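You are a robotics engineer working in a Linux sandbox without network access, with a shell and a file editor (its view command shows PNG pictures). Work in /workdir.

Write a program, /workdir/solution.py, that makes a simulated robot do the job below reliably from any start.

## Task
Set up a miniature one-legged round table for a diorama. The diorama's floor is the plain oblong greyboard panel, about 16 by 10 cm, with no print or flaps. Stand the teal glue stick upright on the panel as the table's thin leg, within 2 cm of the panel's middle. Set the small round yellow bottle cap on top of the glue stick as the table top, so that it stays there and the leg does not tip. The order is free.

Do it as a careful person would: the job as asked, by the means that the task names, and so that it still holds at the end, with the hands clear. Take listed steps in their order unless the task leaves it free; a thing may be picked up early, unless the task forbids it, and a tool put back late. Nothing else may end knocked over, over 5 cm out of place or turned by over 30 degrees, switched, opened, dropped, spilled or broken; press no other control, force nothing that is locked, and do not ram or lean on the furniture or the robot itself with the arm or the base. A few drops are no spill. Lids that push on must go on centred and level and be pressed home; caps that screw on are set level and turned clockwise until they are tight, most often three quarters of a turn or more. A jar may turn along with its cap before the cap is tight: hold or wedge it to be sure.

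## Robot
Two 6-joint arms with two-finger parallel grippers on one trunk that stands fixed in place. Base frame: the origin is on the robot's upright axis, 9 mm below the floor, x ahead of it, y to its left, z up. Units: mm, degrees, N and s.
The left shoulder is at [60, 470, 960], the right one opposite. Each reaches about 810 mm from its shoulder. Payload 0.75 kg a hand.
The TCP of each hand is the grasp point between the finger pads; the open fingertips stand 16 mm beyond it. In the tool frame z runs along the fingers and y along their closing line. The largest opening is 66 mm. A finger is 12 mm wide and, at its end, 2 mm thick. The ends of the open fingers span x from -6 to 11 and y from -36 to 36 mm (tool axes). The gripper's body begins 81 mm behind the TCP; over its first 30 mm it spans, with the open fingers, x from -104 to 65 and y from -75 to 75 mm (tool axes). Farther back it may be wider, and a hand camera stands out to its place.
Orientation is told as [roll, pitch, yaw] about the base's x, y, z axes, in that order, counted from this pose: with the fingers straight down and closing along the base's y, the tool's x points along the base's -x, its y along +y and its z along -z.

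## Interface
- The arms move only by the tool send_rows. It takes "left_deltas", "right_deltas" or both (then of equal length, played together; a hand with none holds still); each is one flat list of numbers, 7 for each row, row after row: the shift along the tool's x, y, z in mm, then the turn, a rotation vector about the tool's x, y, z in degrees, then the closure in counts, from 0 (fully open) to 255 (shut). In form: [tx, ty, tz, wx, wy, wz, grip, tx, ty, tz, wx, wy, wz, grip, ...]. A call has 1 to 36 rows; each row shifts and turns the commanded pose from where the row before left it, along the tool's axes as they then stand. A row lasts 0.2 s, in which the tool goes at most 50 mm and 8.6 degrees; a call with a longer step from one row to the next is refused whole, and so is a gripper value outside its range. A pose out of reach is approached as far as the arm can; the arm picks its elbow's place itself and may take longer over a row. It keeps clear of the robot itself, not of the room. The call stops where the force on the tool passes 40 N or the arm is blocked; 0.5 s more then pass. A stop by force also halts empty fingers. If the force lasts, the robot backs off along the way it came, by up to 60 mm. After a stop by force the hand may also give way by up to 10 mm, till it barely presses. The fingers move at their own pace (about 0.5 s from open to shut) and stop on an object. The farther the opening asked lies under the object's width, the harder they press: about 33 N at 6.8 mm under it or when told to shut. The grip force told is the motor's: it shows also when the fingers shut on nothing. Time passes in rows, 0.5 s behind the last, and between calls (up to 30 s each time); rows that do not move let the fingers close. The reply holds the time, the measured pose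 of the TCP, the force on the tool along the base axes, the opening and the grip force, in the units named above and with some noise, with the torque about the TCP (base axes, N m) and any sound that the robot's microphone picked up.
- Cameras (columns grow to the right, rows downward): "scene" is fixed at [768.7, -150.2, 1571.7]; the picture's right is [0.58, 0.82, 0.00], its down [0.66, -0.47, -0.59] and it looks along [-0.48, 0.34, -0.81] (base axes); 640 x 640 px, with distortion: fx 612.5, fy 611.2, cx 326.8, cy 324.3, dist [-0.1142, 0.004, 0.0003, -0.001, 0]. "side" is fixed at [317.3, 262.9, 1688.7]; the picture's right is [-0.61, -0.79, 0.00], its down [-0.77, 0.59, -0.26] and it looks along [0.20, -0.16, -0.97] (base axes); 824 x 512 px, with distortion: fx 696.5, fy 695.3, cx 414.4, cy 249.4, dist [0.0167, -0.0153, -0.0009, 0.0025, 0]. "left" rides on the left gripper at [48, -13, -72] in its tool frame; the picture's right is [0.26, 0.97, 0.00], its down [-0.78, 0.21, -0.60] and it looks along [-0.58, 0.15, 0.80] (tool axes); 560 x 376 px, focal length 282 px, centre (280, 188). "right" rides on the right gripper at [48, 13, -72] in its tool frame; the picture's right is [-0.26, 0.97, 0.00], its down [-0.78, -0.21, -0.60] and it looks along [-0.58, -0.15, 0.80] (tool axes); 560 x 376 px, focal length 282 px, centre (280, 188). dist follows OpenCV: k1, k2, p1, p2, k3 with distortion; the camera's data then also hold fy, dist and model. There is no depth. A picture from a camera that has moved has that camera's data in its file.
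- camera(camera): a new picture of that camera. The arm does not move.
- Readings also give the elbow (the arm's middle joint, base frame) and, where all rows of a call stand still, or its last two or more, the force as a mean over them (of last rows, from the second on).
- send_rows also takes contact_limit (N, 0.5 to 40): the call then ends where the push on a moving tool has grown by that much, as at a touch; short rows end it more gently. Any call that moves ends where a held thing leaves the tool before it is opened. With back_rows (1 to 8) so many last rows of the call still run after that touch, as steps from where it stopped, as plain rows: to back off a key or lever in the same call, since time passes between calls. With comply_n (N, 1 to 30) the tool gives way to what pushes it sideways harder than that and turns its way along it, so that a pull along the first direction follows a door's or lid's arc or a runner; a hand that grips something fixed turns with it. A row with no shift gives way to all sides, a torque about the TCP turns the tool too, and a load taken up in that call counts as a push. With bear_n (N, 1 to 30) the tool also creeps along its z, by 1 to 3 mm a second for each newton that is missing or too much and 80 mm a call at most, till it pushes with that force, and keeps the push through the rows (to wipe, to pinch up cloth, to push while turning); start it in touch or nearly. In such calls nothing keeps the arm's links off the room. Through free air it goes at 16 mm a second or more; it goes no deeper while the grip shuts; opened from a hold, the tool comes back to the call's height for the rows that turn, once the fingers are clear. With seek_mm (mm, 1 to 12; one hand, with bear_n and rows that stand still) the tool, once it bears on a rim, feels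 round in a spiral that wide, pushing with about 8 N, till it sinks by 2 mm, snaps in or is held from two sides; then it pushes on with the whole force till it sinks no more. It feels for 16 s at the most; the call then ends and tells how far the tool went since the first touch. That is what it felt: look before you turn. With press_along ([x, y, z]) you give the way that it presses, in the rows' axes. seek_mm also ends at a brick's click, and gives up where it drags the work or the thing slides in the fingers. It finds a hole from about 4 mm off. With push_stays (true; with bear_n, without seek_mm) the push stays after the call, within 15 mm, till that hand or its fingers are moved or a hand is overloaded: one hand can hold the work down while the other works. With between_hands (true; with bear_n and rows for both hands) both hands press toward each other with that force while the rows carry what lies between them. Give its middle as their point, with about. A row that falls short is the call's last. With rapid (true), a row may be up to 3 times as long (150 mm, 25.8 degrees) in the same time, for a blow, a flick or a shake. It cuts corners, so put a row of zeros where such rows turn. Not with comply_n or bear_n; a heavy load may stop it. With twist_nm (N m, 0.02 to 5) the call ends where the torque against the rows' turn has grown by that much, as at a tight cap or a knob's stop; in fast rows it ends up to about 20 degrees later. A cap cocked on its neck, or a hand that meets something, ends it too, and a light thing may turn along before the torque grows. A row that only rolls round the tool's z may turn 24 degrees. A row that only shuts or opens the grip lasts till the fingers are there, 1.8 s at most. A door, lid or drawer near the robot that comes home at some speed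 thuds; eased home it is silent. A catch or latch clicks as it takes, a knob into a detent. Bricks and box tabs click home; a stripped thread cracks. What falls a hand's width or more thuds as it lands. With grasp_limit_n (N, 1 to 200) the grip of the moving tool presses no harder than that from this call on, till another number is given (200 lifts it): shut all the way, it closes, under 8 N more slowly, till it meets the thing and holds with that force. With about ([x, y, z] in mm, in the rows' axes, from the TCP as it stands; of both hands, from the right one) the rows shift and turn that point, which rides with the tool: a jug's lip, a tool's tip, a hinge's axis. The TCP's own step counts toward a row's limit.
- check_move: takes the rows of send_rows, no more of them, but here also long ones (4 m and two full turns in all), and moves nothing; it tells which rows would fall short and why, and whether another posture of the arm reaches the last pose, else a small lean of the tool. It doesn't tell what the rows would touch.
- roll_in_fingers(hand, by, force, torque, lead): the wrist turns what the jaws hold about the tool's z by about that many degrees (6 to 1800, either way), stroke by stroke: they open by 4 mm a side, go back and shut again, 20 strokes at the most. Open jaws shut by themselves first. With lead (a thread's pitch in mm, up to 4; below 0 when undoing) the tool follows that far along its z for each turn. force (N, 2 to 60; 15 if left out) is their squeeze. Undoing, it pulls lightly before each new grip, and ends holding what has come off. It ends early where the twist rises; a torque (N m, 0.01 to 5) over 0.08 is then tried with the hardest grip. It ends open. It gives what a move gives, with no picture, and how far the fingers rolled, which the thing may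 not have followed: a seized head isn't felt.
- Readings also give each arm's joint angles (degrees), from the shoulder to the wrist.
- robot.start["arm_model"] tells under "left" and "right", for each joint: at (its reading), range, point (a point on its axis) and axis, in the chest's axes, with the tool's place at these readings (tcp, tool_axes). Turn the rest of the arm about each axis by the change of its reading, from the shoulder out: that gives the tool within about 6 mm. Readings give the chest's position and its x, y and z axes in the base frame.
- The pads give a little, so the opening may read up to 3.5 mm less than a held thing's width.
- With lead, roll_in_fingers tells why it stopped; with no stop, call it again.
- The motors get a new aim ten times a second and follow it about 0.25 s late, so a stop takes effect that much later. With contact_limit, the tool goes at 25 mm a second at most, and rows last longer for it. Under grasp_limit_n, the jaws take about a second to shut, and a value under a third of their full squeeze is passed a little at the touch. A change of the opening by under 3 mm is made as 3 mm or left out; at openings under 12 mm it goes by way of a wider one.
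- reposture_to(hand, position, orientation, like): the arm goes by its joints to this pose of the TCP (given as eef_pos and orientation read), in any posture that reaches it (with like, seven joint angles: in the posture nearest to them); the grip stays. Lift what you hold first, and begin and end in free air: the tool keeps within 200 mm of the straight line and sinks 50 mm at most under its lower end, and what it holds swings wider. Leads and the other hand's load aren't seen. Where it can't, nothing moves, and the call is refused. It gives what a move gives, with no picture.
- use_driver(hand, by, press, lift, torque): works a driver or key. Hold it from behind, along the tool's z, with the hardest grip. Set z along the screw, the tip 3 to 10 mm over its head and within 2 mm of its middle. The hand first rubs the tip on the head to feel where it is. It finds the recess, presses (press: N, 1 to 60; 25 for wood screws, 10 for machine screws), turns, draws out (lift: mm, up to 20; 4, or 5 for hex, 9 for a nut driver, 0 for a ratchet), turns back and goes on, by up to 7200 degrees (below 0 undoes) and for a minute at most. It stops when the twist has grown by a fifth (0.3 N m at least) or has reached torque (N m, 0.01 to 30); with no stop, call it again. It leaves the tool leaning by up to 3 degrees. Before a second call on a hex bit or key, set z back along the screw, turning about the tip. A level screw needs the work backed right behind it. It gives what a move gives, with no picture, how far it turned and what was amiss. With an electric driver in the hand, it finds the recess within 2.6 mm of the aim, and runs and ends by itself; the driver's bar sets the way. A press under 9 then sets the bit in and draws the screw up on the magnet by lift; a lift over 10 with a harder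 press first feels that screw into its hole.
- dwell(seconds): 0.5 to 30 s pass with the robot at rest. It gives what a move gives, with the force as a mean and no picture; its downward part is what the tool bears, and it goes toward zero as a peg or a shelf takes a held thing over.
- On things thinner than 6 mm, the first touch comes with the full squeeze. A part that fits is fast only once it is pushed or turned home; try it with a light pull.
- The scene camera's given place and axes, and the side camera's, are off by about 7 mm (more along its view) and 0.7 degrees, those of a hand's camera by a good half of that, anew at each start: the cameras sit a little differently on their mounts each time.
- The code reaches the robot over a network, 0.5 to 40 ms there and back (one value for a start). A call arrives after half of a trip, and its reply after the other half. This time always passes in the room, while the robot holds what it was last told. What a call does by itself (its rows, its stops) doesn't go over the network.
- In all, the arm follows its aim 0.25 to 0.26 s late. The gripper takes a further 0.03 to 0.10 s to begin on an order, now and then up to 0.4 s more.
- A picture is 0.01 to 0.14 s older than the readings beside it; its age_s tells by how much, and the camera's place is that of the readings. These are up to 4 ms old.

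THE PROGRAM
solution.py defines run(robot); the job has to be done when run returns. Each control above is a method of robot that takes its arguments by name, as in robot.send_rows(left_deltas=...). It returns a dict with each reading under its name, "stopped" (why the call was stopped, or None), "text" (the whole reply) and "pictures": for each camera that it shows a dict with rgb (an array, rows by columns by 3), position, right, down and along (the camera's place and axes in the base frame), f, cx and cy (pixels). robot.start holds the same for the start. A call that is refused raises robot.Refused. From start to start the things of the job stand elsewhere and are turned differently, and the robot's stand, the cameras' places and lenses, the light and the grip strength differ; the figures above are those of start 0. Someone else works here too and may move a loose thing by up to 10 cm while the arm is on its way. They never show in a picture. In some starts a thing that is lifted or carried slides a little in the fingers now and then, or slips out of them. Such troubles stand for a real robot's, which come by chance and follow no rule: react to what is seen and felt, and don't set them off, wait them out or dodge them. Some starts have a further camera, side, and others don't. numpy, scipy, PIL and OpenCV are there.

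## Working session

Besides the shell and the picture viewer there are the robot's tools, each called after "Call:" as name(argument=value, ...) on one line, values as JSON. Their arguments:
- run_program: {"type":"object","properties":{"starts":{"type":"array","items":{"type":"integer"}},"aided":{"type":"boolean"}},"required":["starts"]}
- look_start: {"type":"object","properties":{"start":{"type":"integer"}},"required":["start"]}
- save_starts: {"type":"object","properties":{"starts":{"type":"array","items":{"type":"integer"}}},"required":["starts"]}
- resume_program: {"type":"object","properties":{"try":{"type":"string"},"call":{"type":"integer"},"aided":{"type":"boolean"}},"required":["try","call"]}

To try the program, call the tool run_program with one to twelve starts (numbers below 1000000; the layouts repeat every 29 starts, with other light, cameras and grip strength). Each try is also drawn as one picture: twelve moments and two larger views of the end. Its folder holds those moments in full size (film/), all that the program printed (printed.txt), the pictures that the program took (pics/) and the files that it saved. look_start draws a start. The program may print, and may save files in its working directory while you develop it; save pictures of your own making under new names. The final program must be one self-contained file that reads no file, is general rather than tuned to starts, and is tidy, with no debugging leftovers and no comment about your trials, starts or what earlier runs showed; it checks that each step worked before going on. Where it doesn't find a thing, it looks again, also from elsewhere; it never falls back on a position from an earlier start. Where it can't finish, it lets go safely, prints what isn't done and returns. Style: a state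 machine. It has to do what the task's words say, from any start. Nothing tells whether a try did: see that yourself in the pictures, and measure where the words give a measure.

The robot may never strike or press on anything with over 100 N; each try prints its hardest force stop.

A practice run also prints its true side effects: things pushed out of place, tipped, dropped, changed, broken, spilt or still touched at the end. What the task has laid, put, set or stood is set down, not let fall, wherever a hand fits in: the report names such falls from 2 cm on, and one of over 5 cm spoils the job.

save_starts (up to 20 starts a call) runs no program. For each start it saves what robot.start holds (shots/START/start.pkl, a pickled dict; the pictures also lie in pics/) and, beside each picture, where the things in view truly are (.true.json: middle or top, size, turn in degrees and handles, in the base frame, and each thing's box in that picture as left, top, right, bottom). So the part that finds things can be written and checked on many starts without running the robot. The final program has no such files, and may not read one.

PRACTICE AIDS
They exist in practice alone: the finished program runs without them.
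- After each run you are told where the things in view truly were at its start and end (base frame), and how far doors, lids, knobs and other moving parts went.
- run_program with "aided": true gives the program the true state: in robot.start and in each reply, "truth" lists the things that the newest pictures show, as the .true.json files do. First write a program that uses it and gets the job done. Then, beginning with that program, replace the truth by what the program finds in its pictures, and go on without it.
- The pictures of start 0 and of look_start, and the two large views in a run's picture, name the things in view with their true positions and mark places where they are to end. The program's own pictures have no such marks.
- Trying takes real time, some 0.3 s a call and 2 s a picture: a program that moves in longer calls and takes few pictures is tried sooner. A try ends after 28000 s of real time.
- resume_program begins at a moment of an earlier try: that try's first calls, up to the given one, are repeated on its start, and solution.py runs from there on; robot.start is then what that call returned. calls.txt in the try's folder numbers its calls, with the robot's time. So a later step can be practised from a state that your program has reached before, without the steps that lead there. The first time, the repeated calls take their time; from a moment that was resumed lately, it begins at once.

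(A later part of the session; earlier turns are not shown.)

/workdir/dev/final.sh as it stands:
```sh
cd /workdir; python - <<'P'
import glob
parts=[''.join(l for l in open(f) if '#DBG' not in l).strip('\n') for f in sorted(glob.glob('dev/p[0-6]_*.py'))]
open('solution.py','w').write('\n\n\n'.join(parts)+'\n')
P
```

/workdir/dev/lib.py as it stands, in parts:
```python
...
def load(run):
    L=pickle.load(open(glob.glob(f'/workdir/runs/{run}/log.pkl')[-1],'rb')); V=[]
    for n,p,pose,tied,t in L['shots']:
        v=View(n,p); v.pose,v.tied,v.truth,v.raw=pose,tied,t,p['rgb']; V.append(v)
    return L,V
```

Call:
run_program(starts=[167463,423273,279688,49474], aided=true)

```text
start 167463: the program ran to its end; ended at 267 s after 162 calls; force stops 0; side effects: none; picture: runs/032_start167463/film.png
truly, at the start (base frame, mm): glue stick middle [580.0, 198.0, 845.0], turned -108.0 degrees; greyboard panel middle [544.0, 79.0, 796.0], turned 91.0 degrees; lid middle [576.0, -54.0, 801.0], turned 93.0 degrees; lot stamp middle [609.0, 399.0, 832.0], turned -177.0 degrees; grey cord middle [573.0, -322.0, 797.0]; blank wall middle [698.0, -21.0, 796.0], turned to 0.0 degrees (shut 0.0, open 90.0)
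truly, at the end (base frame, mm): glue stick middle [545.0, 80.0, 847.0], turned -128.0 degrees; greyboard panel middle [544.0, 79.0, 796.0], turned 91.0 degrees; lid middle [545.0, 79.0, 894.0], turned 82.0 degrees; grey cord middle [573.0, -322.0, 797.0]; lot stamp middle [609.0, 399.0, 832.0], turned -177.0 degrees
truly, parts that move: blank wall turns from 0 (shut) to 90 (open) degrees: 0 at the start, 0 to 0 on the way, 0 at the end; tape roll turns from 0 (shut) to 360 (open) degrees: 0 at the start, 0 to 0 on the way, 0 at the end; blank wall turns from 0 (shut) to 90 (open) degrees: 0 at the start, 0 to 0 on the way, 0 at the end; blank wall turns from 0 (shut) to 90 (open) degrees: 0 at the start, 0 to 0 on the way, 0 at the end; blank wall turns from 0 (shut) to 90 (open) degrees: 0 at the start, 0 to 0 on the way, 0 at the end; blank wall turns from 0 (shut) to 90 (open) degrees: 0 at the start, 0 to 0 on the way, 0 at the end; blank wall turns from 0 (shut) to 90 (open) degrees: 0 at the start, 0 to 0 on the way, 0 at the end; blank wall turns from 0 (shut) to 90 (open) degrees: 0 at the start, 0 to 0 on the way, 0 at the end
Done: the stick stands 1 mm from the panel's middle with the cap on top.

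start 423273: the program ran to its end; ended at 322 s after 340 calls; force stops 0; side effects: none; picture: runs/032_start423273/film.png
truly, at the start (base frame, mm): glue stick middle [526.0, 61.0, 839.0], turned 117.0 degrees; greyboard panel middle [567.0, -76.0, 794.0], turned 164.0 degrees; lid middle [554.0, -175.0, 800.0], turned 84.0 degrees; lot stamp middle [665.0, 265.0, 831.0], turned 174.0 degrees
truly, at the end (base frame, mm): glue stick middle [568.0, -77.0, 841.0], turned 127.0 degrees; greyboard panel middle [567.0, -76.0, 794.0], turned 164.0 degrees; lid middle [568.0, -76.0, 883.0], turned 69.0 degrees; grey cord middle [567.0, -436.0, 795.0]
truly, parts that move: blank wall turns from 0 (shut) to 90 (open) degrees: 0 at the start, 0 to 0 on the way, 0 at the end; tape roll turns from 0 (shut) to 360 (open) degrees: 0 at the start, 0 to 0 on the way, 0 at the end; blank wall turns from 0 (shut) to 90 (open) degrees: 0 at the start, 0 to 0 on the way, 0 at the end; blank wall turns from 0 (shut) to 90 (open) degrees: 0 at the start, 0 to 0 on the way, 0 at the end; blank wall turns from 0 (shut) to 90 (open) degrees: 0 at the start, 0 to 0 on the way, 0 at the end; blank wall turns from 0 (shut) to 90 (open) degrees: 0 at the start, 0 to 0 on the way, 0 at the end; blank wall turns from 0 (shut) to 90 (open) degrees: 0 at the start, 0 to 0 on the way, 0 at the end; blank wall turns from 0 (shut) to 90 (open) degrees: 0 at the start, 0 to 0 on the way, 0 at the end
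Done: the stick stands 2 mm from the panel's middle with the cap on top.

start 279688: the program ran to its end; ended at 131 s after 92 calls; force stops 0; side effects: none; picture: runs/032_start279688/film.png
truly, at the start (base frame, mm): glue stick middle [537.0, 331.0, 859.0], turned -35.0 degrees; greyboard panel middle [452.0, 168.0, 810.0], turned 45.0 degrees; lid middle [514.0, -48.0, 815.0], turned 87.0 degrees; lot stamp middle [599.0, 398.0, 846.0], turned 177.0 degrees; water bottle middle [607.0, 663.0, 915.0], turned 45.0 degrees; blank wall middle [694.0, 354.0, 814.0], turned to 0.0 degrees (shut 0.0, open 90.0); blank wall middle [693.0, 352.0, 812.0], turned to 0.0 degrees (shut 0.0, open 90.0); blank wall middle [692.0, 348.0, 811.0], turned to 0.0 degrees (shut 0.0, open 90.0); blank wall middle [691.0, 347.0, 809.0], turned to 0.0 degrees (shut 0.0, open 90.0); blank wall middle [637.0, -84.0, 809.0], turned to 0.0 degrees (shut 0.0, open 90.0)
truly, at the end (base frame, mm): glue stick middle [451.0, 167.0, 861.0], turned -59.0 degrees; greyboard panel middle [452.0, 168.0, 810.0], turned 45.0 degrees; lid middle [450.0, 168.0, 908.0], turned 117.0 degrees; grey cord middle [540.0, -362.0, 811.0]; long lilac cover middle [503.0, -618.0, 944.0], turned 129.0 degrees; long lilac cover middle [501.0, -616.0, 937.0], turned 129.0 degrees; long lilac cover middle [500.0, -614.0, 929.0], turned 129.0 degrees; long lilac cover middle [504.0, -618.0, 939.0], turned 129.0 degrees; long lilac cover middle [500.0, -612.0, 925.0], turned 129.0 degrees; long lilac cover middle [500.0, -614.0, 927.0], turned 129.0 degrees; long lilac cover middle [500.0, -612.0, 922.0], turned 129.0 degrees; long lilac cover middle [499.0, -610.0, 918.0], turned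 129.0 degrees; long lilac cover middle [500.0, -613.0, 920.0], turned 129.0 degrees; long lilac cover middle [499.0, -611.0, 915.0], turned 129.0 degrees; long lilac cover middle [497.0, -609.0, 910.0], turned 129.0 degrees; long lilac cover middle [498.0, -611.0, 913.0], turned 129.0 degrees
truly, parts that move: blank wall turns from 0 (shut) to 90 (open) degrees: 0 at the start, 0 to 0 on the way, 0 at the end; blank wall turns from 0 (shut) to 90 (open) degrees: 0 at the start, 0 to 0 on the way, 0 at the end; blank wall turns from 0 (shut) to 90 (open) degrees: 0 at the start, 0 to 0 on the way, 0 at the end; blank wall turns from 0 (shut) to 90 (open) degrees: 0 at the start, 0 to 0 on the way, 0 at the end; blank wall turns from 0 (shut) to 90 (open) degrees: 0 at the start, 0 to 0 on the way, 0 at the end; blank wall turns from 0 (shut) to 90 (open) degrees: 0 at the start, 0 to 0 on the way, 0 at the end; blank wall turns from 0 (shut) to 90 (open) degrees: 0 at the start, 0 to 0 on the way, 0 at the end; blank wall turns from 0 (shut) to 90 (open) degrees: 0 at the start, 0 to 0 on the way, 0 at the end
Done: the stick stands 1 mm from the panel's middle with the cap on top.

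start 49474: the program ran to its end; ended at 157 s after 130 calls; force stops 0; side effects: none; picture: runs/032_start49474/film.png
truly, at the start (base frame, mm): glue stick middle [519.0, 312.0, 856.0], turned -166.0 degrees; greyboard panel middle [508.0, 151.0, 810.0], turned 129.0 degrees; lid middle [516.0, -33.0, 815.0], turned 91.0 degrees; water bottle middle [442.0, 574.0, 915.0], turned 19.0 degrees; blank wall middle [642.0, -125.0, 809.0], turned to 0.0 degrees (shut 0.0, open 90.0); lot stamp middle [566.0, 419.0, 846.0], turned -179.0 degrees; blank wall middle [713.0, -64.0, 809.0], turned to 0.0 degrees (shut 0.0, open 90.0); tape roll middle [731.0, 81.0, 881.0], turned to 0.0 degrees (shut 0.0, open 360.0); greyboard blank middle [708.0, -130.0, 809.0], turned 85.0 degrees; blank wall middle [703.0, -196.0, 809.0], turned to 0.0 degrees (shut 0.0, open 90.0)
truly, at the end (base frame, mm): glue stick middle [508.0, 152.0, 858.0], turned 174.0 degrees; greyboard panel middle [508.0, 151.0, 810.0], turned 129.0 degrees; lid middle [508.0, 151.0, 903.0], turned 112.0 degrees; water bottle middle [442.0, 574.0, 915.0], turned 19.0 degrees; lot stamp middle [566.0, 419.0, 846.0], turned -179.0 degrees; grey cord middle [564.0, -386.0, 811.0]
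truly, parts that move: blank wall turns from 0 (shut) to 90 (open) degrees: 0 at the start, 0 to 0 on the way, 0 at the end; blank wall turns from 0 (shut) to 90 (open) degrees: 0 at the start, 0 to 0 on the way, 0 at the end; tape roll turns from 0 (shut) to 360 (open) degrees: 0 at the start, 0 to 0 on the way, 0 at the end; blank wall turns from 0 (shut) to 90 (open) degrees: 0 at the start, 0 to 0 on the way, 0 at the end; blank wall turns from 0 (shut) to 90 (open) degrees: 0 at the start, 0 to 0 on the way, 0 at the end; blank wall turns from 0 (shut) to 90 (open) degrees: 0 at the start, 0 to 0 on the way, 0 at the end; blank wall turns from 0 (shut) to 90 (open) degrees: 0 at the start, 0 to 0 on the way, 0 at the end; blank wall turns from 0 (shut) to 90 (open) degrees: 0 at the start, 0 to 0 on the way, 0 at the end
Done: the stick stands 0 mm from the panel's middle with the cap on top.
```

```bash
cd /workdir; for s in 167463 423273 279688 49474; do echo == $s; grep -E 'tap|seated|cap-stick|verdict|RELEASE' runs/032_start$s/debug.txt | sed -E 's/stick \[.* d ([0-9.]+) h.*sup (\[[^]]*\]).*true tilt [0-9.]+ (\[[^]]*\])/stick d \1 \2 \3/' | cut -c1-170; done
```

```text
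== 167463
  verdict 123.4 [-3.7, -250.3, -93.9] 0.0
RELEASE 17 s 229 MB
  verdict 1.3 [30.8, -133.1, -96.5] 0.0
  verdict 1.3 [30.8, -133.1, -96.7] 0.0
  verdict 1.3 [30.8, -133.1, -96.8] 0.0
  verdict 1.3 [30.8, -133.2, -96.7] 0.0
RELEASE 68 s 306 MB
  verdict 1.3 [-87.0, -81.6, -96.9] 0.0
  stick d 26.0 [0.7, 0.0, 0.5, 0.8, 0.0] [27.0, 26.0, 101.0] cap-stick [-1.6, 1.0, 62.2] true [-2.0, 1.0, 64.0]
  tap [-0.3, 0.6, -6.8] purchase 10.7 q [-42.0, 51.0, 52.0, 14.0, 52.0, 153.0]
  seated [-0.3, 0.7, -6.8] 0.9 true [0.0, 0.0, 51.0]
RELEASE 82 s 306 MB
  verdict 1.2 [-0.3, -0.2, -4.2] 0.7
== 423273
  verdict 144.9 [27.6, -239.4, -85.6] 0.0
RELEASE 17 s 254 MB
  verdict 1.8 [-14.4, -100.1, -88.0] 0.0
  stick d 26.6 [0.8, 0.0, 0.4, 0.7, -1.0] [27.0, 26.0, 91.0] cap-stick [1.1, -0.1, 60.0] true [1.0, 0.0, 60.0]
  tap [0.3, 0.0, -0.2] purchase 11.2 q [35.0, 53.0, 50.0, 12.0, 48.0, 159.0]
  seated [0.3, 0.1, -0.3] 0.5 true [1.0, 0.0, 52.0]
  stick d 26.6 [0.8, 0.0, 0.4, 0.7, -1.0] [27.0, 26.0, 91.0] cap-stick [-0.3, -0.4, 60.7] true [0.0, 0.0, 60.0]
  tap [0.2, 0.8, -0.6] purchase 10.9 q [35.0, 53.0, 50.0, 12.0, 47.0, 158.0]
  seated [0.1, 1.0, -0.4] 0.2 true [0.0, 0.0, 52.0]
  stick d 26.6 [0.8, 0.0, 0.5, 0.7, -1.0] [27.0, 26.0, 91.0] cap-stick [-0.7, -1.5, 61.3] true [0.0, -2.0, 61.0]
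  tap [0.3, -0.8, -0.7] purchase 11.4 q [35.0, 53.0, 50.0, 12.0, 48.0, 158.0]
  seated [0.6, -0.7, -0.4] 0.2 true [1.0, 0.0, 53.0]
  stick d 26.6 [0.8, 0.0, 0.4, 0.7, -1.0] [27.0, 26.0, 91.0] cap-stick [-0.8, -2.1, 59.9] true [-1.0, -1.0, 60.0]
  tap [0.8, 0.3, -0.7] purchase 11.2 q [35.0, 53.0, 49.0, 12.0, 48.0, 158.0]
  seated [0.8, 0.4, -0.5] 0.2 true [1.0, 1.0, 52.0]
  stick d 26.6 [0.8, 0.0, 0.5, 0.7, -1.0] [27.0, 26.0, 91.0] cap-stick [-1.7, -0.6, 59.9] true [-2.0, 0.0, 60.0]
  tap [-0.1, 0.0, -1.0] purchase 11.0 q [35.0, 53.0, 49.0, 13.0, 48.0, 158.0]
  seated [-0.2, 0.0, -0.5] 0.3 true [0.0, 0.0, 52.0]
  stick d 26.6 [0.8, 0.0, 0.5, 0.7, 0.0] [27.0, 26.0, 91.0] cap-stick [-0.1, -0.7, 60.6] true [0.0, 0.0, 61.0]
  tap [0.9, 0.3, -0.8] purchase 11.1 q [35.0, 54.0, 49.0, 12.0, 49.0, 158.0]
  seated [1.0, 0.4, -0.7] 0.4 true [1.0, 1.0, 52.0]
  stick d 26.6 [0.8, 0.0, 0.4, 0.7, 0.0] [27.0, 26.0, 91.0] cap-stick [0.1, -1.5, 59.2] true [0.0, -1.0, 59.0]
  tap [0.3, -0.3, -0.8] purchase 11.2 q [35.0, 54.0, 49.0, 12.0, 49.0, 157.0]
  seated [0.4, -0.1, -0.7] 0.5 true [0.0, 1.0, 52.0]
RELEASE 50 s 254 MB
  verdict 2.2 [0.3, 0.9, -5.0] 2.2
== 279688
  verdict 182.7 [-21.3, -376.6, -93.2] 0.0
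RELEASE 18 s 255 MB
  verdict 1.4 [63.9, -213.9, -95.6] 0.0
  stick d 25.4 [0.8, 0.9, 0.8, 0.8, -1.0] [26.0, 25.0, 101.0] cap-stick [-0.9, 1.0, 63.4] true [-1.0, 1.0, 64.0]
  tap [-0.7, 0.4, -6.6] purchase 12.0 q [-44.0, 25.0, 96.0, 31.0, 32.0, -45.0]
  seated [-1.2, 0.6, -6.5] 0.8 true [-1.0, 1.0, 50.0]
RELEASE 35 s 255 MB
  verdict 1.4 [-0.4, 0.6, -3.7] 1.9
== 49474
  verdict 160.1 [-2.7, -343.0, -88.7] 0.0
RELEASE 18 s 226 MB
  verdict 0.9 [7.6, -183.2, -91.0] 0.0
  stick d 25.8 [0.9, 0.8, 0.5, 0.5, -0.3] [27.0, 26.0, 95.0] cap-stick [-0.9, -0.7, 58.3] true [-1.0, 0.0, 59.0]
  tap [0.1, -0.4, 0.7] purchase 7.5 q [-41.0, 32.0, 83.0, 25.0, 32.0, -41.0]
  seated [-0.8, 0.0, 1.1] 1.8 true [0.0, 0.0, 55.0]
  stick d 25.8 [0.9, 0.9, 0.7, 0.7, -1.0] [27.0, 26.0, 95.0] cap-stick [-0.5, 1.0, 63.2] true [-1.0, 0.0, 64.0]
  tap [0.1, 0.7, -5.1] purchase 7.6 q [-41.0, 33.0, 84.0, 27.0, 31.0, -43.0]
  seated [-0.6, 0.7, -4.7] 1.4 true [0.0, 0.0, 50.0]
RELEASE 38 s 234 MB
  verdict 0.1 [0.3, 0.0, -4.3] 1.4
```

```bash
cd /workdir; python - <<'P'
import glob,json,numpy as np,cv2
fs=sorted(glob.glob('runs/031_start167463/pics/*.png'))
print(len(fs),[f.split('/')[-1][:-4] for f in fs[-28:]])
ims=[]
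for f in fs[-25:]:
    j=json.load(open(f[:-4]+'.json')); im=cv2.imread(f)
    j=j.get('camera',j) if not 'position' in j else j
    p=np.array([544,78,893.])-j['position']; z=p@j['along']
    c=(p@j['right']/z*j['f']+j['cx'],p@j['down']/z*j['f']+j['cy']); r=int((40+0.05*z*('left' in f or 'right' in f))*j['f']/z)
    t=cv2.resize(cv2.getRectSubPix(im,(2*r,2*r),c),(220,220),interpolation=cv2.INTER_CUBIC)
    cv2.putText(t,f.split('/')[-1][:-4],(3,14),0,0.5,(0,0,255),1); ims.append(t)
ims=ims[:12]
cv2.imwrite('v/a.png',np.vstack([np.hstack(ims[i:i+6]) for i in range(0,12,6)]))
P
```

```text
106 ['272_right', '273_side', '300_left', '302_left', '303_scene', '304_right', '305_side', '321_left', '327_scene', '328_left', '329_right', '330_side', '333_left', '335_left', '341_left', '344_left', '345_scene', '346_right', '347_side', '349_left', '350_scene', '351_right', '352_side', '374_left', '380_scene', '381_left', '382_right', '383_side']
```

View /workdir/v/a.png

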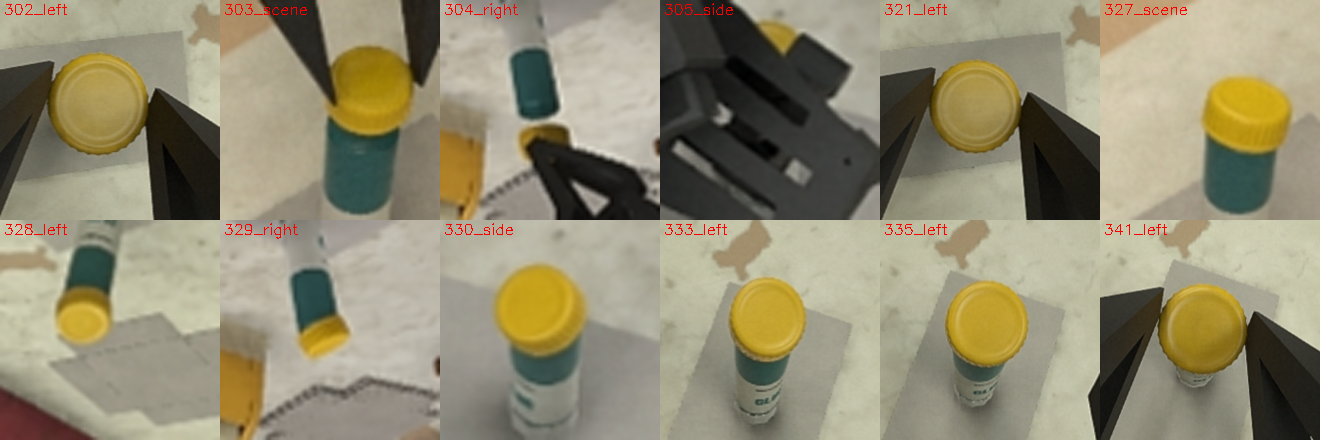

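```bash
cd /workdir; sh dev/final.sh; cmp solution.py bak/final2.py && echo same; grep -n -i -E 'start [0-9]|trial|earlier run|layout|todo|truth' solution.py
```

```text
same
```

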